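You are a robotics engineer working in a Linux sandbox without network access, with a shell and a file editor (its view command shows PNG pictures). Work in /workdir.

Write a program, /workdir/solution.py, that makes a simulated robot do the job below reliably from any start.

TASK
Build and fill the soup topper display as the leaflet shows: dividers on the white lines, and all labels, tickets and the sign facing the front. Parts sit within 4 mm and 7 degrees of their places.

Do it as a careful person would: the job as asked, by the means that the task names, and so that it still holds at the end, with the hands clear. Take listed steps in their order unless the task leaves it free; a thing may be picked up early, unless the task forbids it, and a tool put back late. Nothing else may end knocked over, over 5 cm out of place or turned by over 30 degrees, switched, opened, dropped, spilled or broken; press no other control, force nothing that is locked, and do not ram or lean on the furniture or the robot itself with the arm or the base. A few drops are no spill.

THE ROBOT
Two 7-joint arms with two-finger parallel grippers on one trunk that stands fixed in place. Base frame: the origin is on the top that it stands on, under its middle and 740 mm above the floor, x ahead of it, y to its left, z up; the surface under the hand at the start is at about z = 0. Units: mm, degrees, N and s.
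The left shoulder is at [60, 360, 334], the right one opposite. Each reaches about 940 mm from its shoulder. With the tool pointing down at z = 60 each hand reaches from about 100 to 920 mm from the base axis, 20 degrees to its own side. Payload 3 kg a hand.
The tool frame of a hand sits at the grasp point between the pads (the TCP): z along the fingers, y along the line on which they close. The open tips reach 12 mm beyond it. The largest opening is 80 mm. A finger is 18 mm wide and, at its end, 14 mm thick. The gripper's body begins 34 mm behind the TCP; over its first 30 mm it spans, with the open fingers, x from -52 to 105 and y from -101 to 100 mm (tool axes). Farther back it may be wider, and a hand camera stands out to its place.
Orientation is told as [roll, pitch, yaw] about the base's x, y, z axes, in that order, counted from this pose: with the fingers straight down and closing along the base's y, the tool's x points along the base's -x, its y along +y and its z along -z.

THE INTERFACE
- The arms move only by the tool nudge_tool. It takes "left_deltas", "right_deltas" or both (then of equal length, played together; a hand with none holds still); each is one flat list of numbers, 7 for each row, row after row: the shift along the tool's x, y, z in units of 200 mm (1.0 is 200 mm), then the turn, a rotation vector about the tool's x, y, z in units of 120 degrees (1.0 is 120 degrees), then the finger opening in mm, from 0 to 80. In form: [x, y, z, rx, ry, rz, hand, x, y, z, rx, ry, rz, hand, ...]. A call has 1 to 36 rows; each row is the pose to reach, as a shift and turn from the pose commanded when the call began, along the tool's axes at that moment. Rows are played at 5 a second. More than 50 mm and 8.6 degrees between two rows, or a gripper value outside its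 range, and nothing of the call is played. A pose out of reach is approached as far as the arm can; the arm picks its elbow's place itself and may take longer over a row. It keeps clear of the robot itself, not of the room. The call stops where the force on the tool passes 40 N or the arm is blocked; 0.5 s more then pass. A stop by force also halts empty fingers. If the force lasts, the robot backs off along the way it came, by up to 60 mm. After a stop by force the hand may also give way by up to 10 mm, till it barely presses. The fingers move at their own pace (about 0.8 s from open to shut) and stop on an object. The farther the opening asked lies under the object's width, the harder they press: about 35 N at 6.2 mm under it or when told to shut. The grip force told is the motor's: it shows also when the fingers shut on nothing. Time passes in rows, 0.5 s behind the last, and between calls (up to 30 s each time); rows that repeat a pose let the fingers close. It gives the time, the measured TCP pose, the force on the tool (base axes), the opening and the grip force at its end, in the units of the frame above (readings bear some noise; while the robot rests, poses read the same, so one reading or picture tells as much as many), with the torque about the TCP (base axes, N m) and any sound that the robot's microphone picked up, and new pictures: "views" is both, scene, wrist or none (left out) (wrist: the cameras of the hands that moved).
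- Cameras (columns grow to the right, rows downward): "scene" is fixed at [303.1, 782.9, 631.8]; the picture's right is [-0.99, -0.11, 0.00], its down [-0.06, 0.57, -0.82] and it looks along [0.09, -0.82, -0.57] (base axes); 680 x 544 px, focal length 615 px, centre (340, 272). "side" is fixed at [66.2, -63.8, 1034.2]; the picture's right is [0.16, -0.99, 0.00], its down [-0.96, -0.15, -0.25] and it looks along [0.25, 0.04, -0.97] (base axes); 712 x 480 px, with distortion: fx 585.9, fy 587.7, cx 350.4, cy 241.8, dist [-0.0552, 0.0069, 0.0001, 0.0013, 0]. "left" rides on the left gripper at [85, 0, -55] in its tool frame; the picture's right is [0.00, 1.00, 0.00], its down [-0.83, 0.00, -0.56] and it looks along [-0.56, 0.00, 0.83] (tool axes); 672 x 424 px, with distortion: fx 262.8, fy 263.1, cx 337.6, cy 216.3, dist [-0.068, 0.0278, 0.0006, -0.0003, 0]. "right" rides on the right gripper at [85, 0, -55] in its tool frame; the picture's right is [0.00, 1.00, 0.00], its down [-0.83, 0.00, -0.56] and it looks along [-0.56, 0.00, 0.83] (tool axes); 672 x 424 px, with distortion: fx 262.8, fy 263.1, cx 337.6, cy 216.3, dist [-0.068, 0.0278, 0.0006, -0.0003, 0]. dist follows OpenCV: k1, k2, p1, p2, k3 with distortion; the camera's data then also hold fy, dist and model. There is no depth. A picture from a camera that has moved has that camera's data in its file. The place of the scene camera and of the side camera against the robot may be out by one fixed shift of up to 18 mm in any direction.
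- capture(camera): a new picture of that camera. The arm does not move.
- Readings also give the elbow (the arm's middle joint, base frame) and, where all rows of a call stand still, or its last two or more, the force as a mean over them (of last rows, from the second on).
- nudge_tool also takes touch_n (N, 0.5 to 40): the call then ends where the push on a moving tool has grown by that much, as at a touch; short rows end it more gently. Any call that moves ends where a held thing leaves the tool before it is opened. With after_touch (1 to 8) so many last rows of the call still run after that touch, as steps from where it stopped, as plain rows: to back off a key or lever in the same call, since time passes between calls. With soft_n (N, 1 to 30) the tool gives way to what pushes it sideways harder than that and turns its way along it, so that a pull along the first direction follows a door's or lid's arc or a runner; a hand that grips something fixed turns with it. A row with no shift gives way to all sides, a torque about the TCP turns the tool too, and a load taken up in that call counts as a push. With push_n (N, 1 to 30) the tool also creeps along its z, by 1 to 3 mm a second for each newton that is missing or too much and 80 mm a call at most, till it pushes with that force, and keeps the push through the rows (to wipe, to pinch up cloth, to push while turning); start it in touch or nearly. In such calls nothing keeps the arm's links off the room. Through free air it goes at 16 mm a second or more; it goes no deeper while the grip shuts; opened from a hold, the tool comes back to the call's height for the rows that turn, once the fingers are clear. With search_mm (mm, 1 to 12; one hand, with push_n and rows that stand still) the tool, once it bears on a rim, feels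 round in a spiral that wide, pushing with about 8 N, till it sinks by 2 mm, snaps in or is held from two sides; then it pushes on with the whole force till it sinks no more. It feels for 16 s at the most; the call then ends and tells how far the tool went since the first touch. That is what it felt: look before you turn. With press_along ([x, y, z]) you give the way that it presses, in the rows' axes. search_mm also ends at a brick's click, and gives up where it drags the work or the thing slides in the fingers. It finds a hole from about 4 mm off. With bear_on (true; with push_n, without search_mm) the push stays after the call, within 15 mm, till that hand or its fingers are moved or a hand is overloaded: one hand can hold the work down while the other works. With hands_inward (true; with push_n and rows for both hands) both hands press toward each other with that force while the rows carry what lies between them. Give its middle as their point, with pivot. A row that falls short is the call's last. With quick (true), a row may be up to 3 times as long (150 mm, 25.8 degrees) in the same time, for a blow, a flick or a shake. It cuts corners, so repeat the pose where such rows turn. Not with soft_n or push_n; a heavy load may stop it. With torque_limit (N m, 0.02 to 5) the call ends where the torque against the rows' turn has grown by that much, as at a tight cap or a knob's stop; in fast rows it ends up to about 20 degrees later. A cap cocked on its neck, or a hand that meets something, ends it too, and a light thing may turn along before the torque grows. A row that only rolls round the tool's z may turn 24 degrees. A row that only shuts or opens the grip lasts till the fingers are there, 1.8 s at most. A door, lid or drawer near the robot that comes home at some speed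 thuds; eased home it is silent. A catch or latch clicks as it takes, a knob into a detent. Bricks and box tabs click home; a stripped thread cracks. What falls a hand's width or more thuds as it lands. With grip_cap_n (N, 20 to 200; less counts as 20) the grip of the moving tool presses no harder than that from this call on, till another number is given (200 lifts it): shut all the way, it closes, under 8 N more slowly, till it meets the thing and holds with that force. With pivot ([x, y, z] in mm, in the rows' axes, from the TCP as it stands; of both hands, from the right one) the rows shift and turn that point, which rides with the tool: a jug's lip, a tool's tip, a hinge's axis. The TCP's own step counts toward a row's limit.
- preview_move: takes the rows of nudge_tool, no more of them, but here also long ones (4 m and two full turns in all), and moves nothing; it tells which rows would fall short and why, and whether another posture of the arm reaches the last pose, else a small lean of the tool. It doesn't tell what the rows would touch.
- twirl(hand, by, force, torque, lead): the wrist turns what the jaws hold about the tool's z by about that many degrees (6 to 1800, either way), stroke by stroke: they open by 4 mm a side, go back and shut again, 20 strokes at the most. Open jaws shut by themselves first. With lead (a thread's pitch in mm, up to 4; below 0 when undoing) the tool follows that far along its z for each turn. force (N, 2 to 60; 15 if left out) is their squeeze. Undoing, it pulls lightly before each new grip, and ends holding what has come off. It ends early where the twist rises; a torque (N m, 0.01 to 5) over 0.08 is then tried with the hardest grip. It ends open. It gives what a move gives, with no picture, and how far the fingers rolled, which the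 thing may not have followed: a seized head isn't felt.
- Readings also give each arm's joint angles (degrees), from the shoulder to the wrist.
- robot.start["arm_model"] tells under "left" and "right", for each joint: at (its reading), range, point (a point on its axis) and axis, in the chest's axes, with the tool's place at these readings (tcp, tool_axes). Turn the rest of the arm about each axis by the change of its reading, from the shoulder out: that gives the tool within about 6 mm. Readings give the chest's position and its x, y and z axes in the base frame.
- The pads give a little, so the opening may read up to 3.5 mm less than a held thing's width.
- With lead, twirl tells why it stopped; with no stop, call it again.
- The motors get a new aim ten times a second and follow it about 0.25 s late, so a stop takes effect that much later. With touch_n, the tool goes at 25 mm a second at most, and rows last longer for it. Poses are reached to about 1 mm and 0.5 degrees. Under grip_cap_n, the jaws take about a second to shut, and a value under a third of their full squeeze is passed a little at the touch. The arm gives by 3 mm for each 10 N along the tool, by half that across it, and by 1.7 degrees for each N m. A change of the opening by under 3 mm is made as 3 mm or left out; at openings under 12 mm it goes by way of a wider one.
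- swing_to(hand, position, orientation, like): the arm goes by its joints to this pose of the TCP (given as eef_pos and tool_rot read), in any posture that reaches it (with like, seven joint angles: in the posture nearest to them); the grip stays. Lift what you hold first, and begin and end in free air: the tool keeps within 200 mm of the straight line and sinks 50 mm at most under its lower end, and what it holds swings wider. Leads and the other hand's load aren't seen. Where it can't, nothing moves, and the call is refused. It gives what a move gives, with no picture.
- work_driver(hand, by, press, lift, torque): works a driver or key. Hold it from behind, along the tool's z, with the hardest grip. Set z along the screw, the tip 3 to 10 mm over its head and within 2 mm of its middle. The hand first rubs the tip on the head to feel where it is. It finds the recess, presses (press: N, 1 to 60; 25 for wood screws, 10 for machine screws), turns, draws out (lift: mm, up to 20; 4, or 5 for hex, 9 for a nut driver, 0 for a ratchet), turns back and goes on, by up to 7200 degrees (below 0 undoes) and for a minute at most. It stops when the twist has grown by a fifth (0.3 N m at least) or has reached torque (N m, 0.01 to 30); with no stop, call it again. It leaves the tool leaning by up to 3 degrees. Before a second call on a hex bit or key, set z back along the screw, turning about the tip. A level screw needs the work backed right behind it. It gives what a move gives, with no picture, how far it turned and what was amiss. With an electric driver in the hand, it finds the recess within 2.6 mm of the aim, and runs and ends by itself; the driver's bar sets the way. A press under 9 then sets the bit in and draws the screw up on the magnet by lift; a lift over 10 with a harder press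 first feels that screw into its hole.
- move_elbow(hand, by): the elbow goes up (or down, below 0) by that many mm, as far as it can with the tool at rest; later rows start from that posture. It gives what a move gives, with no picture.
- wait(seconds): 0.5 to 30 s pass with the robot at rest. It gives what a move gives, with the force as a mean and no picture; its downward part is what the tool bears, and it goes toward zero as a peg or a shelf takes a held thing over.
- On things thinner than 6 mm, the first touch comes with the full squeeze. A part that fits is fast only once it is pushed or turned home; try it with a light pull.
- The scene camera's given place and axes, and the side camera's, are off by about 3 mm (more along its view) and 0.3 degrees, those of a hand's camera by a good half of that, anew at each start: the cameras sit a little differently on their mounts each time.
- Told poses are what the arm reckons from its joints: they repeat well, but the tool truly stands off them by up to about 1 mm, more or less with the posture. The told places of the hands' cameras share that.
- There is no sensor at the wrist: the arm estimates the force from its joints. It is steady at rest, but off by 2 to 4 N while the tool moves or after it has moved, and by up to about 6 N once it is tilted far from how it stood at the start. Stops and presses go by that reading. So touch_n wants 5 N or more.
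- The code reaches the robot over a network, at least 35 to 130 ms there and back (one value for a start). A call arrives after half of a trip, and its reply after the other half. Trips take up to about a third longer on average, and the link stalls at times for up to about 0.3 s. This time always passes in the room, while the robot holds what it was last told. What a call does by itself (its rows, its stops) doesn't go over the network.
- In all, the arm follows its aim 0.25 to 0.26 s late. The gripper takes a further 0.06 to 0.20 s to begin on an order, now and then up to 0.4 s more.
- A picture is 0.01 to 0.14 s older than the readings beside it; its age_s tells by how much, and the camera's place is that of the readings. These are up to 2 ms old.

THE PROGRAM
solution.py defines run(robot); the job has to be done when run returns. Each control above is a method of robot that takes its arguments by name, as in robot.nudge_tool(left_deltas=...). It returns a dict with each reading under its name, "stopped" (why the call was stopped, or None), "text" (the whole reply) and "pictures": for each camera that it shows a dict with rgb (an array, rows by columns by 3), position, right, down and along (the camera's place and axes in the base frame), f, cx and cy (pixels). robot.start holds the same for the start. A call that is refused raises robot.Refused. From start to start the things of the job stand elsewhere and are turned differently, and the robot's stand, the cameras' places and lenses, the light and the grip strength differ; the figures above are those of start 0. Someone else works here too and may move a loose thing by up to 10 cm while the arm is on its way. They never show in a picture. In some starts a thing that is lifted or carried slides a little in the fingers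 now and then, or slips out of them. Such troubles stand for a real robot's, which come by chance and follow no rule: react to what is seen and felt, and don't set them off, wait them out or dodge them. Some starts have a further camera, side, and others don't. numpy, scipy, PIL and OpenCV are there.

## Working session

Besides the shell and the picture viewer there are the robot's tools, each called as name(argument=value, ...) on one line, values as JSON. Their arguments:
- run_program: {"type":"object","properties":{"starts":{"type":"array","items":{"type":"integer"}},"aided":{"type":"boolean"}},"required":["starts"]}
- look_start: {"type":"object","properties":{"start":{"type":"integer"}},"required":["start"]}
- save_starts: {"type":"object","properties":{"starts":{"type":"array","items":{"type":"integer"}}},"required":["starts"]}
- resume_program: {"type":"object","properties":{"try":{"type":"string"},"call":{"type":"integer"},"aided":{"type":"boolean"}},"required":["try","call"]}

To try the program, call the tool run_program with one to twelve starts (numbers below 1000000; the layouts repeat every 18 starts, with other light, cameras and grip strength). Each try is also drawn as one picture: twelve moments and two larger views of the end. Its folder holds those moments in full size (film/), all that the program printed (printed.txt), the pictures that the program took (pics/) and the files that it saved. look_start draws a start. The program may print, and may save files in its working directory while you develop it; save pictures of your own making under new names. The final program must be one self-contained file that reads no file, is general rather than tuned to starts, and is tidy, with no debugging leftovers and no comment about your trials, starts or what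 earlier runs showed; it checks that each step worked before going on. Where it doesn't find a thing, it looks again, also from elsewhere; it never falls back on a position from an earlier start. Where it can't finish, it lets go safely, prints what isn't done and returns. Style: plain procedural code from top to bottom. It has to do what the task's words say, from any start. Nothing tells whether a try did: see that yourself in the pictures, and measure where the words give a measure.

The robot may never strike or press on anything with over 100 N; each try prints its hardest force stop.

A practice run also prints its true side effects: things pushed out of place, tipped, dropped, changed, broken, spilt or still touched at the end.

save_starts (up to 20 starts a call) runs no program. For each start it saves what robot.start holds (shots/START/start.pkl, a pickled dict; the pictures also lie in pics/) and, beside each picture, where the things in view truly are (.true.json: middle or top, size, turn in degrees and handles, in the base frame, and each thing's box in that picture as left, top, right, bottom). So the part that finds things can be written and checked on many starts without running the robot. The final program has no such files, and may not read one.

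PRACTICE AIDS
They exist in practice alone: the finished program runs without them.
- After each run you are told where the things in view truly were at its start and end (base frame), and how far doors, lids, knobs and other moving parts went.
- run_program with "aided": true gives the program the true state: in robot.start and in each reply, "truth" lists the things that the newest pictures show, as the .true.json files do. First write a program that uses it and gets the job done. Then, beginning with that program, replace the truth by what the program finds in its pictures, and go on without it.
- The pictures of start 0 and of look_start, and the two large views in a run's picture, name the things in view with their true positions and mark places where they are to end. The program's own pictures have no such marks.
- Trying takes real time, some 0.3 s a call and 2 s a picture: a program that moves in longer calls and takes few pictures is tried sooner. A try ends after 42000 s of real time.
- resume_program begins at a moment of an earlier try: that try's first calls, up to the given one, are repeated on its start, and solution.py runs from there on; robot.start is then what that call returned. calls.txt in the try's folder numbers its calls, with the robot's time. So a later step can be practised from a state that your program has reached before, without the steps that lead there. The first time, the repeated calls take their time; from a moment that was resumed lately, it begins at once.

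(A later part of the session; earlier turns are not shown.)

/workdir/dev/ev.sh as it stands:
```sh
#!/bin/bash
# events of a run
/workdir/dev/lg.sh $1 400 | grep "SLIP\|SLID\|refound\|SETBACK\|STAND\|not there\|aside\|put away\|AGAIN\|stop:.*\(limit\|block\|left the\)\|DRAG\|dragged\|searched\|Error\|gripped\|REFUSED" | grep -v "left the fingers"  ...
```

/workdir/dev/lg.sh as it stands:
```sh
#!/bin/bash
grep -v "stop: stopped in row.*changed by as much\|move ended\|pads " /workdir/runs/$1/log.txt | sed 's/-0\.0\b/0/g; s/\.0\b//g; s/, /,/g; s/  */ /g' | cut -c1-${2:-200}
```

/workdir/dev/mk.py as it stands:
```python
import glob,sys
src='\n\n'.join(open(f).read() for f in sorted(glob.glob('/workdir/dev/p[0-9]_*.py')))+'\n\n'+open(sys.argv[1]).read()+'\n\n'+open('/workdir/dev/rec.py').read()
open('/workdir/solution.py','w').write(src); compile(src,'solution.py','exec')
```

```bash
cd /workdir && sed -i 's/SLIP\\|SLID/SLIP\\|PASS\\|SWUNG\\|Not done\\|SLID/' dev/ev.sh && cat dev/ev.sh dev/rec.py && python3 dev/mk.py dev/exp_drop.py && ls runs | tail -5
```

```text
#!/bin/bash
# events of a run
/workdir/dev/lg.sh $1 400 | grep "SLIP\|PASS\|SWUNG\|Not done\|SLID\|refound\|SETBACK\|STAND\|not there\|aside\|put away\|AGAIN\|stop:.*\(limit\|block\|left the\)\|DRAG\|dragged\|searched\|Error\|gripped\|REFUSED" | grep -v "left the fingers" | sed 's/stop: stopped in row/stop/; s/(the readings.*//; s/ the force on the tool passed its limit//' | uniq -f1 | cut -c1-${2:-130}
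# development only: records every call of a try
import pickle as _pickle, time as _time
class _Rec:
    def __init__(s, robot):
        s._r=robot; s.start=robot.start; s.Refused=robot.Refused; s._f=open('rec.pkl','wb'); s.n=0; s.truth=robot.start.get('truth'); s._put('start',{},robot.start)
    def _put(s,name,kw,r):
        if isinstance(r,dict) and r.get('pictures'):
            r=dict(r); r['pictures']={k:{**p,'rgb':cv2.imencode('.png',p['rgb'],[cv2.IMWRITE_PNG_COMPRESSION,1])[1]} for k,p in r['pictures'].items()}
        _pickle.dump((name,kw,r),s._f); s._f.flush()
    def __getattr__(s,name):
        def call(**kw):
            try: r=getattr(s._r,name)(**kw)
            except s.Refused as e:
                s._put(name,kw,'refused: '+str(e)); log('REFUSED',name,str(e)[:200]); raise
            s.n+=1
            if r.get('truth'): s.truth=r['truth']
            s._put(name,kw,r)
            if r.get('stopped'): log('   stop:',r['stopped'][:150])
            for l in r['text'].split('\n'):
                if name!='preview_move' and ('reach' in l or 'hear' in l or 'sound' in l.lower()): log('   text:',l[:200])
            return r
        return call
_log=[None,None]
def log(*a):
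    if _log[0] is None: _log[0]=open('log.txt','w')
    a=[np.round(x,1).tolist() if isinstance(x,(np.ndarray,float)) else x for x in a]
    print('[%d]'%(_log[1].n if _log[1] else 0),*a,file=_log[0],flush=True)
_run=run
def run(robot):
    import traceback
    _log[1]=_Rec(robot); t=_time.process_time()
    try: _run(_log[1])
    except Exception:
        log(traceback.format_exc()); print(traceback.format_exc()[-400:])
    log('cpu',_time.process_time()-t)
def yaw(p): return float(np.degrees(np.arctan2(p[1,0],p[0,0])))
def vec(T): return np.r_[T[:3,3],Rotation.from_matrix(T[:3,:3]).as_rotvec(degrees=True)]
def err(cell,thing,pose):
    T=getattr(cell.robot,'truth',None) or []; w=thing.name.split(); c=apply(pose,thing.kind.middle)
    T=[t for t in T if w[0] in t['name'] and w[-1] in t['name']]
    if not T: return ''
    t=min(T,key=lambda t:np.linalg.norm(t['centre']-c)); d=wrap(yaw(pose)-t['yaw']-90)
    if thing.kind is DIVIDER: d=wrap(2*d)/2
    return 'ERR %s %.1f tilt %.1f/%s'%(np.round(c-t['centre'],1).tolist(),d,np.degrees(np.arccos(min(1,pose[2,2]))),t['tilt'])
def _snap(name):
    f=globals()[name]
    def g(cell,views,thing,*a,**k):
        view=views[-1] if isinstance(views,list) else views
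        ix=lambda t:None if t is None else [o is t for o in cell.things].index(True)
        st=dict(things=[(t.name,t.pose,ix(t.on),t.place,t.hand,t.in_tool,t.grip and dict(vars(t.grip)),{q:getattr(t,q) for q in ('last_pose',) if hasattr(t,q)}) for t in cell.things],thing=ix(thing),
                correction=dict(cell.correction),grey=dict(cell.grey),hand=view.hand,bench=cell.bench_middle,args=(a,k),views=[(v.number,v.camera) for v in (views if isinstance(views,list) else [views])])
        _log[1]._put('snap:'+name,st,None)
        return f(cell,views,thing,*a,**k)
    globals()[name]=g
for _n in ('locate','locate_load','find_anyhow'): _snap(_n)
_look=look
def look(cell,hand):
    v=_look(cell,hand); v.number=_log[1].n; return v
016_start6
017_start10
017_start13
017_start3
017_start6
```

run_program(starts=[3,10,13,7,14,2], aided=true)

```text
start 3: the program ran to its end; ended at 859 s after 619 calls; force stops 1, the hardest at 40 N; side effects: none; picture: runs/018_start3/film.png
truly, at the start (base frame, mm): lane divider middle [286.0, 307.0, 29.0], turned -97.0 degrees; lane divider middle [281.0, 265.0, 29.0], turned -97.0 degrees; lane divider middle [277.0, 224.0, 29.0], turned -97.0 degrees; lane divider middle [272.0, 182.0, 29.0], turned -97.0 degrees; header sign middle [379.0, 233.0, 83.0], turned -97.0 degrees; herb salt carton middle [201.0, 103.0, 31.0], turned -92.0 degrees; herb salt carton middle [276.0, -152.0, 31.0], turned -47.0 degrees; green price ticket middle [182.0, 256.0, 30.0], turned -97.0 degrees; crouton carton middle [244.0, -11.0, 46.0], turned -135.0 degrees; crouton carton middle [578.0, -325.0, 46.0], turned -1.0 degrees; yellow price ticket middle [189.0, 318.0, 30.0], turned -97.0 degrees; chili oil bottle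 middle [470.0, -189.0, 53.0], turned -67.0 degrees; chili oil bottle middle [408.0, -356.0, 53.0], turned 51.0 degrees; red price ticket middle [174.0, 193.0, 30.0], turned -97.0 degrees; leaflet middle [652.0, 128.0, 133.0], turned -89.0 degrees; display base middle [418.0, 8.0, 20.0], turned -90.0 degrees
truly, at the end (base frame, mm): lane divider middle [419.0, 33.0, 31.0], turned -90.0 degrees; lane divider middle [417.0, -27.0, 31.0], turned -90.0 degrees; lane divider middle [418.0, -63.0, 31.0], turned -90.0 degrees; lane divider middle [417.0, 80.0, 31.0], turned -90.0 degrees; header sign middle [379.0, 234.0, 83.0], turned -97.0 degrees; herb salt carton middle [179.0, 13.0, 31.0], turned -90.0 degrees; herb salt carton middle [276.0, -152.0, 31.0], turned -47.0 degrees; green price ticket middle [180.0, 257.0, 30.0], turned -97.0 degrees; crouton carton middle [655.0, -186.0, 46.0], turned -135.0 degrees; crouton carton middle [578.0, -325.0, 46.0], turned -1.0 degrees; yellow price ticket middle [338.0, 2.0, 32.0], turned -90.0 degrees; chili oil bottle middle [470.0, -189.0, 53.0], turned -67.0 degrees; chili oil bottle middle [408.0, -356.0, 53.0], turned 51.0 degrees; red price ticket middle [174.0, 194.0, 30.0], turned -97.0 degrees; parts block middle [279.0, 245.0, 18.0], turned -97.0 degrees; display base middle [418.0, 8.0, 20.0], turned -90.0 degrees
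Not done: green ticket, red ticket, herb carton, herb carton, crouton carton, crouton carton, chili bottle, chili bottle, sign (there is no clear way for the right hand)

start 10: the program ran to its end; ended at 556 s after 373 calls; force stops 0; side effects: none; picture: runs/018_start10/film.png
truly, at the start (base frame, mm): lane divider middle [280.0, 310.0, 29.0], turned -75.0 degrees; lane divider middle [291.0, 270.0, 29.0], turned -75.0 degrees; lane divider middle [302.0, 229.0, 29.0], turned -75.0 degrees; lane divider middle [312.0, 189.0, 29.0], turned -75.0 degrees; header sign middle [393.0, 275.0, 83.0], turned -75.0 degrees; herb salt carton middle [430.0, -320.0, 31.0], turned 39.0 degrees; herb salt carton middle [460.0, -244.0, 31.0], turned -140.0 degrees; green price ticket middle [202.0, 225.0, 30.0], turned -75.0 degrees; crouton carton middle [302.0, -422.0, 46.0], turned -140.0 degrees; crouton carton middle [388.0, -243.0, 46.0], turned 57.0 degrees; yellow price ticket middle [185.0, 286.0, 30.0], turned -75.0 degrees; chili oil bottle middle [181.0, -135.0, 53.0], turned -1.0 degrees; chili oil bottle middle [510.0, -355.0, 53.0], turned 77.0 degrees; red price ticket middle [218.0, 164.0, 30.0], turned -75.0 degrees; leaflet middle [608.0, 16.0, 133.0], turned -86.0 degrees; display base middle [368.0, -42.0, 20.0], turned -90.0 degrees
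truly, at the end (base frame, mm): lane divider middle [366.0, -116.0, 39.0], turned -87.0 degrees; lane divider middle [367.0, -22.0, 31.0], turned -89.0 degrees; lane divider middle [365.0, 26.0, 31.0], turned -89.0 degrees; lane divider middle [367.0, -82.0, 31.0], turned 91.0 degrees; header sign middle [394.0, 275.0, 83.0], turned -75.0 degrees; herb salt carton middle [430.0, -320.0, 31.0], turned 39.0 degrees; herb salt carton middle [460.0, -244.0, 31.0], turned -140.0 degrees; green price ticket middle [202.0, 224.0, 30.0], turned -75.0 degrees; crouton carton middle [302.0, -422.0, 46.0], turned -140.0 degrees; crouton carton middle [388.0, -243.0, 46.0], turned 57.0 degrees; yellow price ticket middle [186.0, 285.0, 30.0], turned -75.0 degrees; chili oil bottle middle [181.0, -135.0, 53.0], turned -1.0 degrees; chili oil bottle middle [510.0, -355.0, 53.0], turned 77.0 degrees; red price ticket middle [218.0, 163.0, 30.0], turned -75.0 degrees
Not done: divider, yellow ticket, green ticket, red ticket, herb carton, herb carton, crouton carton, crouton carton, chili bottle, chili bottle, sign

start 13: the program ran to its end; ended at 1144 s after 627 calls; force stops 0; side effects: none; picture: runs/018_start13/film.png
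truly, at the start (base frame, mm): lane divider middle [315.0, 336.0, 29.0], turned -81.0 degrees; lane divider middle [321.0, 294.0, 29.0], turned -81.0 degrees; lane divider middle [327.0, 253.0, 29.0], turned -81.0 degrees; lane divider middle [334.0, 211.0, 29.0], turned -81.0 degrees; header sign middle [423.0, 289.0, 83.0], turned -81.0 degrees; herb salt carton middle [167.0, -133.0, 31.0], turned -88.0 degrees; herb salt carton middle [336.0, -330.0, 31.0], turned 93.0 degrees; green price ticket middle [227.0, 259.0, 30.0], turned -81.0 degrees; crouton carton middle [247.0, -138.0, 46.0], turned 22.0 degrees; crouton carton middle [553.0, -286.0, 46.0], turned -26.0 degrees; yellow price ticket middle [218.0, 321.0, 30.0], turned -81.0 degrees; chili oil bottle middle [292.0, -217.0, 53.0], turned 58.0 degrees; chili oil bottle middle [374.0, -218.0, 53.0], turned 111.0 degrees; red price ticket middle [237.0, 196.0, 30.0], turned -81.0 degrees; leaflet middle [612.0, 20.0, 133.0], turned -95.0 degrees; parts block middle [324.0, 274.0, 18.0], turned -81.0 degrees
truly, at the end (base frame, mm): lane divider middle [367.0, -28.0, 31.0], turned 90.0 degrees; lane divider middle [367.0, 32.0, 31.0], turned -90.0 degrees; lane divider middle [367.0, 80.0, 31.0], turned -90.0 degrees; lane divider middle [367.0, -64.0, 31.0], turned -90.0 degrees; header sign middle [424.0, 289.0, 83.0], turned -81.0 degrees; herb salt carton middle [167.0, -133.0, 31.0], turned -88.0 degrees; herb salt carton middle [336.0, -330.0, 31.0], turned 93.0 degrees; green price ticket middle [227.0, 258.0, 30.0], turned -81.0 degrees; crouton carton middle [247.0, -138.0, 46.0], turned 22.0 degrees; crouton carton middle [553.0, -286.0, 46.0], turned -26.0 degrees; yellow price ticket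 middle [275.0, 235.0, 12.0], turned -124.0 degrees; chili oil bottle middle [292.0, -217.0, 53.0], turned 58.0 degrees; chili oil bottle middle [374.0, -218.0, 53.0], turned 111.0 degrees; red price ticket middle [237.0, 195.0, 30.0], turned -81.0 degrees; drying board middle [248.0, 800.0, 20.0], turned -90.0 degrees
Not done: yellow ticket, green ticket, red ticket, herb carton, herb carton, crouton carton, crouton carton, chili bottle, chili bottle, sign (the yellow ticket cannot be reached)

start 7: the program ran to its end; ended at 2848 s after 1558 calls; force stops 0; side effects: none; picture: runs/018_start7/film.png
truly, at the start (base frame, mm): lane divider middle [414.0, 301.0, 29.0], turned -103.0 degrees; lane divider middle [404.0, 260.0, 29.0], turned -103.0 degrees; lane divider middle [395.0, 219.0, 29.0], turned -103.0 degrees; lane divider middle [386.0, 178.0, 29.0], turned -103.0 degrees; header sign middle [497.0, 217.0, 83.0], turned -103.0 degrees; herb salt carton middle [544.0, -177.0, 31.0], turned -97.0 degrees; herb salt carton middle [213.0, -276.0, 31.0], turned 73.0 degrees; green price ticket middle [304.0, 261.0, 30.0], turned -103.0 degrees; crouton carton middle [246.0, -68.0, 46.0], turned -108.0 degrees; crouton carton middle [313.0, -281.0, 46.0], turned 171.0 degrees; yellow price ticket middle [318.0, 323.0, 30.0], turned -103.0 degrees; chili oil bottle middle [460.0, -260.0, 53.0], turned 49.0 degrees; chili oil bottle middle [314.0, -168.0, 53.0], turned -114.0 degrees; red price ticket middle [290.0, 200.0, 30.0], turned -103.0 degrees; leaflet middle [667.0, 87.0, 133.0], turned -88.0 degrees; parts block middle [400.0, 239.0, 18.0], turned -103.0 degrees
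truly, at the end (base frame, mm): lane divider middle [417.0, -64.0, 31.0], turned -90.0 degrees; lane divider middle [418.0, -28.0, 31.0], turned -90.0 degrees; lane divider middle [417.0, 32.0, 31.0], turned -90.0 degrees; lane divider middle [417.0, 80.0, 31.0], turned -90.0 degrees; header sign middle [493.0, 232.0, 83.0], turned -112.0 degrees; herb salt carton middle [544.0, -177.0, 31.0], turned -97.0 degrees; herb salt carton middle [213.0, -276.0, 31.0], turned 73.0 degrees; green price ticket middle [265.0, 329.0, 2.0], turned -111.0 degrees; crouton carton middle [179.0, 39.0, 46.0], turned -90.0 degrees; crouton carton middle [313.0, -281.0, 46.0], turned 171.0 degrees; yellow price ticket middle [339.0, 2.0, 32.0], turned -90.0 degrees; chili oil bottle middle [460.0, -260.0, 53.0], turned 49.0 degrees; chili oil bottle middle [189.0, -114.0, 53.0], turned -94.0 degrees; red price ticket middle [285.0, 248.0, 30.0], turned -112.0 degrees; drying board middle [298.0, 800.0, 20.0], turned -90.0 degrees
Not done: green ticket, red ticket, herb carton, herb carton, crouton carton, crouton carton, chili bottle, chili bottle, sign (the green ticket is not to be seen)

start 14: the program ran to its end; ended at 623 s after 541 calls; force stops 0; side effects: none; picture: runs/018_start14/film.png
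truly, at the start (base frame, mm): lane divider middle [297.0, 364.0, 29.0], turned -109.0 degrees; lane divider middle [284.0, 325.0, 29.0], turned -109.0 degrees; lane divider middle [270.0, 285.0, 29.0], turned -109.0 degrees; lane divider middle [257.0, 245.0, 29.0], turned -109.0 degrees; header sign middle [372.0, 272.0, 83.0], turned -109.0 degrees; herb salt carton middle [279.0, -108.0, 31.0], turned 36.0 degrees; herb salt carton middle [317.0, -211.0, 31.0], turned -108.0 degrees; green price ticket middle [184.0, 336.0, 30.0], turned -109.0 degrees; crouton carton middle [417.0, -246.0, 46.0], turned 167.0 degrees; crouton carton middle [405.0, -369.0, 46.0], turned -119.0 degrees; yellow price ticket middle [204.0, 396.0, 30.0], turned -109.0 degrees; chili oil bottle middle [359.0, -138.0, 53.0], turned 32.0 degrees; chili oil bottle middle [218.0, -217.0, 53.0], turned -35.0 degrees; red price ticket middle [164.0, 276.0, 30.0], turned -109.0 degrees; leaflet middle [619.0, 91.0, 133.0], turned -87.0 degrees; display base middle [368.0, 58.0, 20.0], turned -90.0 degrees
truly, at the end (base frame, mm): lane divider middle [365.0, 23.0, 31.0], turned -90.0 degrees; lane divider middle [365.0, 82.0, 31.0], turned -91.0 degrees; lane divider middle [365.0, -14.0, 31.0], turned 89.0 degrees; lane divider middle [367.0, 130.0, 31.0], turned 90.0 degrees; header sign middle [373.0, 275.0, 83.0], turned -108.0 degrees; herb salt carton middle [279.0, -108.0, 31.0], turned 36.0 degrees; herb salt carton middle [317.0, -211.0, 31.0], turned -108.0 degrees; green price ticket middle [184.0, 338.0, 30.0], turned -108.0 degrees; crouton carton middle [417.0, -246.0, 46.0], turned 167.0 degrees; crouton carton middle [405.0, -369.0, 46.0], turned -119.0 degrees;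 yellow price ticket middle [287.0, 52.0, 32.0], turned -90.0 degrees; chili oil bottle middle [359.0, -138.0, 53.0], turned 32.0 degrees; chili oil bottle middle [218.0, -217.0, 53.0], turned -35.0 degrees; red price ticket middle [164.0, 278.0, 30.0], turned -109.0 degrees
Not done: green ticket, red ticket, herb carton, herb carton, crouton carton, crouton carton, chili bottle, chili bottle, sign (the green ticket cannot be reached)

start 2: the program ran to its end; ended at 2038 s after 1229 calls; force stops 0; side effects: none; picture: runs/018_start2/film.png
truly, at the start (base frame, mm): lane divider middle [288.0, 349.0, 29.0], turned -56.0 degrees; lane divider middle [311.0, 314.0, 29.0], turned -56.0 degrees; lane divider middle [335.0, 279.0, 29.0], turned -56.0 degrees; lane divider middle [358.0, 244.0, 29.0], turned -56.0 degrees; header sign middle [407.0, 352.0, 83.0], turned -56.0 degrees; herb salt carton middle [575.0, -325.0, 31.0], turned -23.0 degrees; herb salt carton middle [211.0, -137.0, 31.0], turned -152.0 degrees; green price ticket middle [241.0, 243.0, 30.0], turned -56.0 degrees; crouton carton middle [367.0, -137.0, 46.0], turned -167.0 degrees; crouton carton middle [199.0, -235.0, 46.0], turned 144.0 degrees; yellow price ticket middle [206.0, 295.0, 30.0], turned -56.0 degrees; chili oil bottle middle [421.0, -335.0, 53.0], turned -172.0 degrees; chili oil bottle middle [319.0, -335.0, 53.0], turned -77.0 degrees; red price ticket middle [276.0, 190.0, 30.0], turned -56.0 degrees; leaflet middle [593.0, 35.0, 133.0], turned -88.0 degrees; parts block middle [323.0, 297.0, 18.0], turned -56.0 degrees
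truly, at the end (base frame, mm): lane divider middle [366.0, -61.0, 31.0], turned 90.0 degrees; lane divider middle [366.0, -25.0, 31.0], turned -90.0 degrees; lane divider middle [365.0, 83.0, 31.0], turned -90.0 degrees; lane divider middle [365.0, 35.0, 31.0], turned -90.0 degrees; header sign middle [442.0, 11.0, 85.0], turned -90.0 degrees; herb salt carton middle [388.0, -42.0, 43.0], turned -89.0 degrees; herb salt carton middle [344.0, -44.0, 43.0], turned -89.0 degrees; green price ticket middle [287.0, -44.0, 32.0], turned -89.0 degrees; crouton carton middle [346.0, 5.0, 58.0], turned -90.0 degrees; crouton carton middle [387.0, 4.0, 58.0], turned -90.0 degrees; yellow price ticket middle [287.0, 4.0, 32.0], turned 91.0 degrees; chili oil bottle middle [387.0, 59.0, 65.0], turned -88.0 degrees; chili oil bottle middle [344.0, 59.0, 65.0], turned -101.0 degrees; red price ticket middle [286.0, 58.0, 32.0], turned -89.0 degrees; drying board middle [248.0, 800.0, 20.0], turned -90.0 degrees
```

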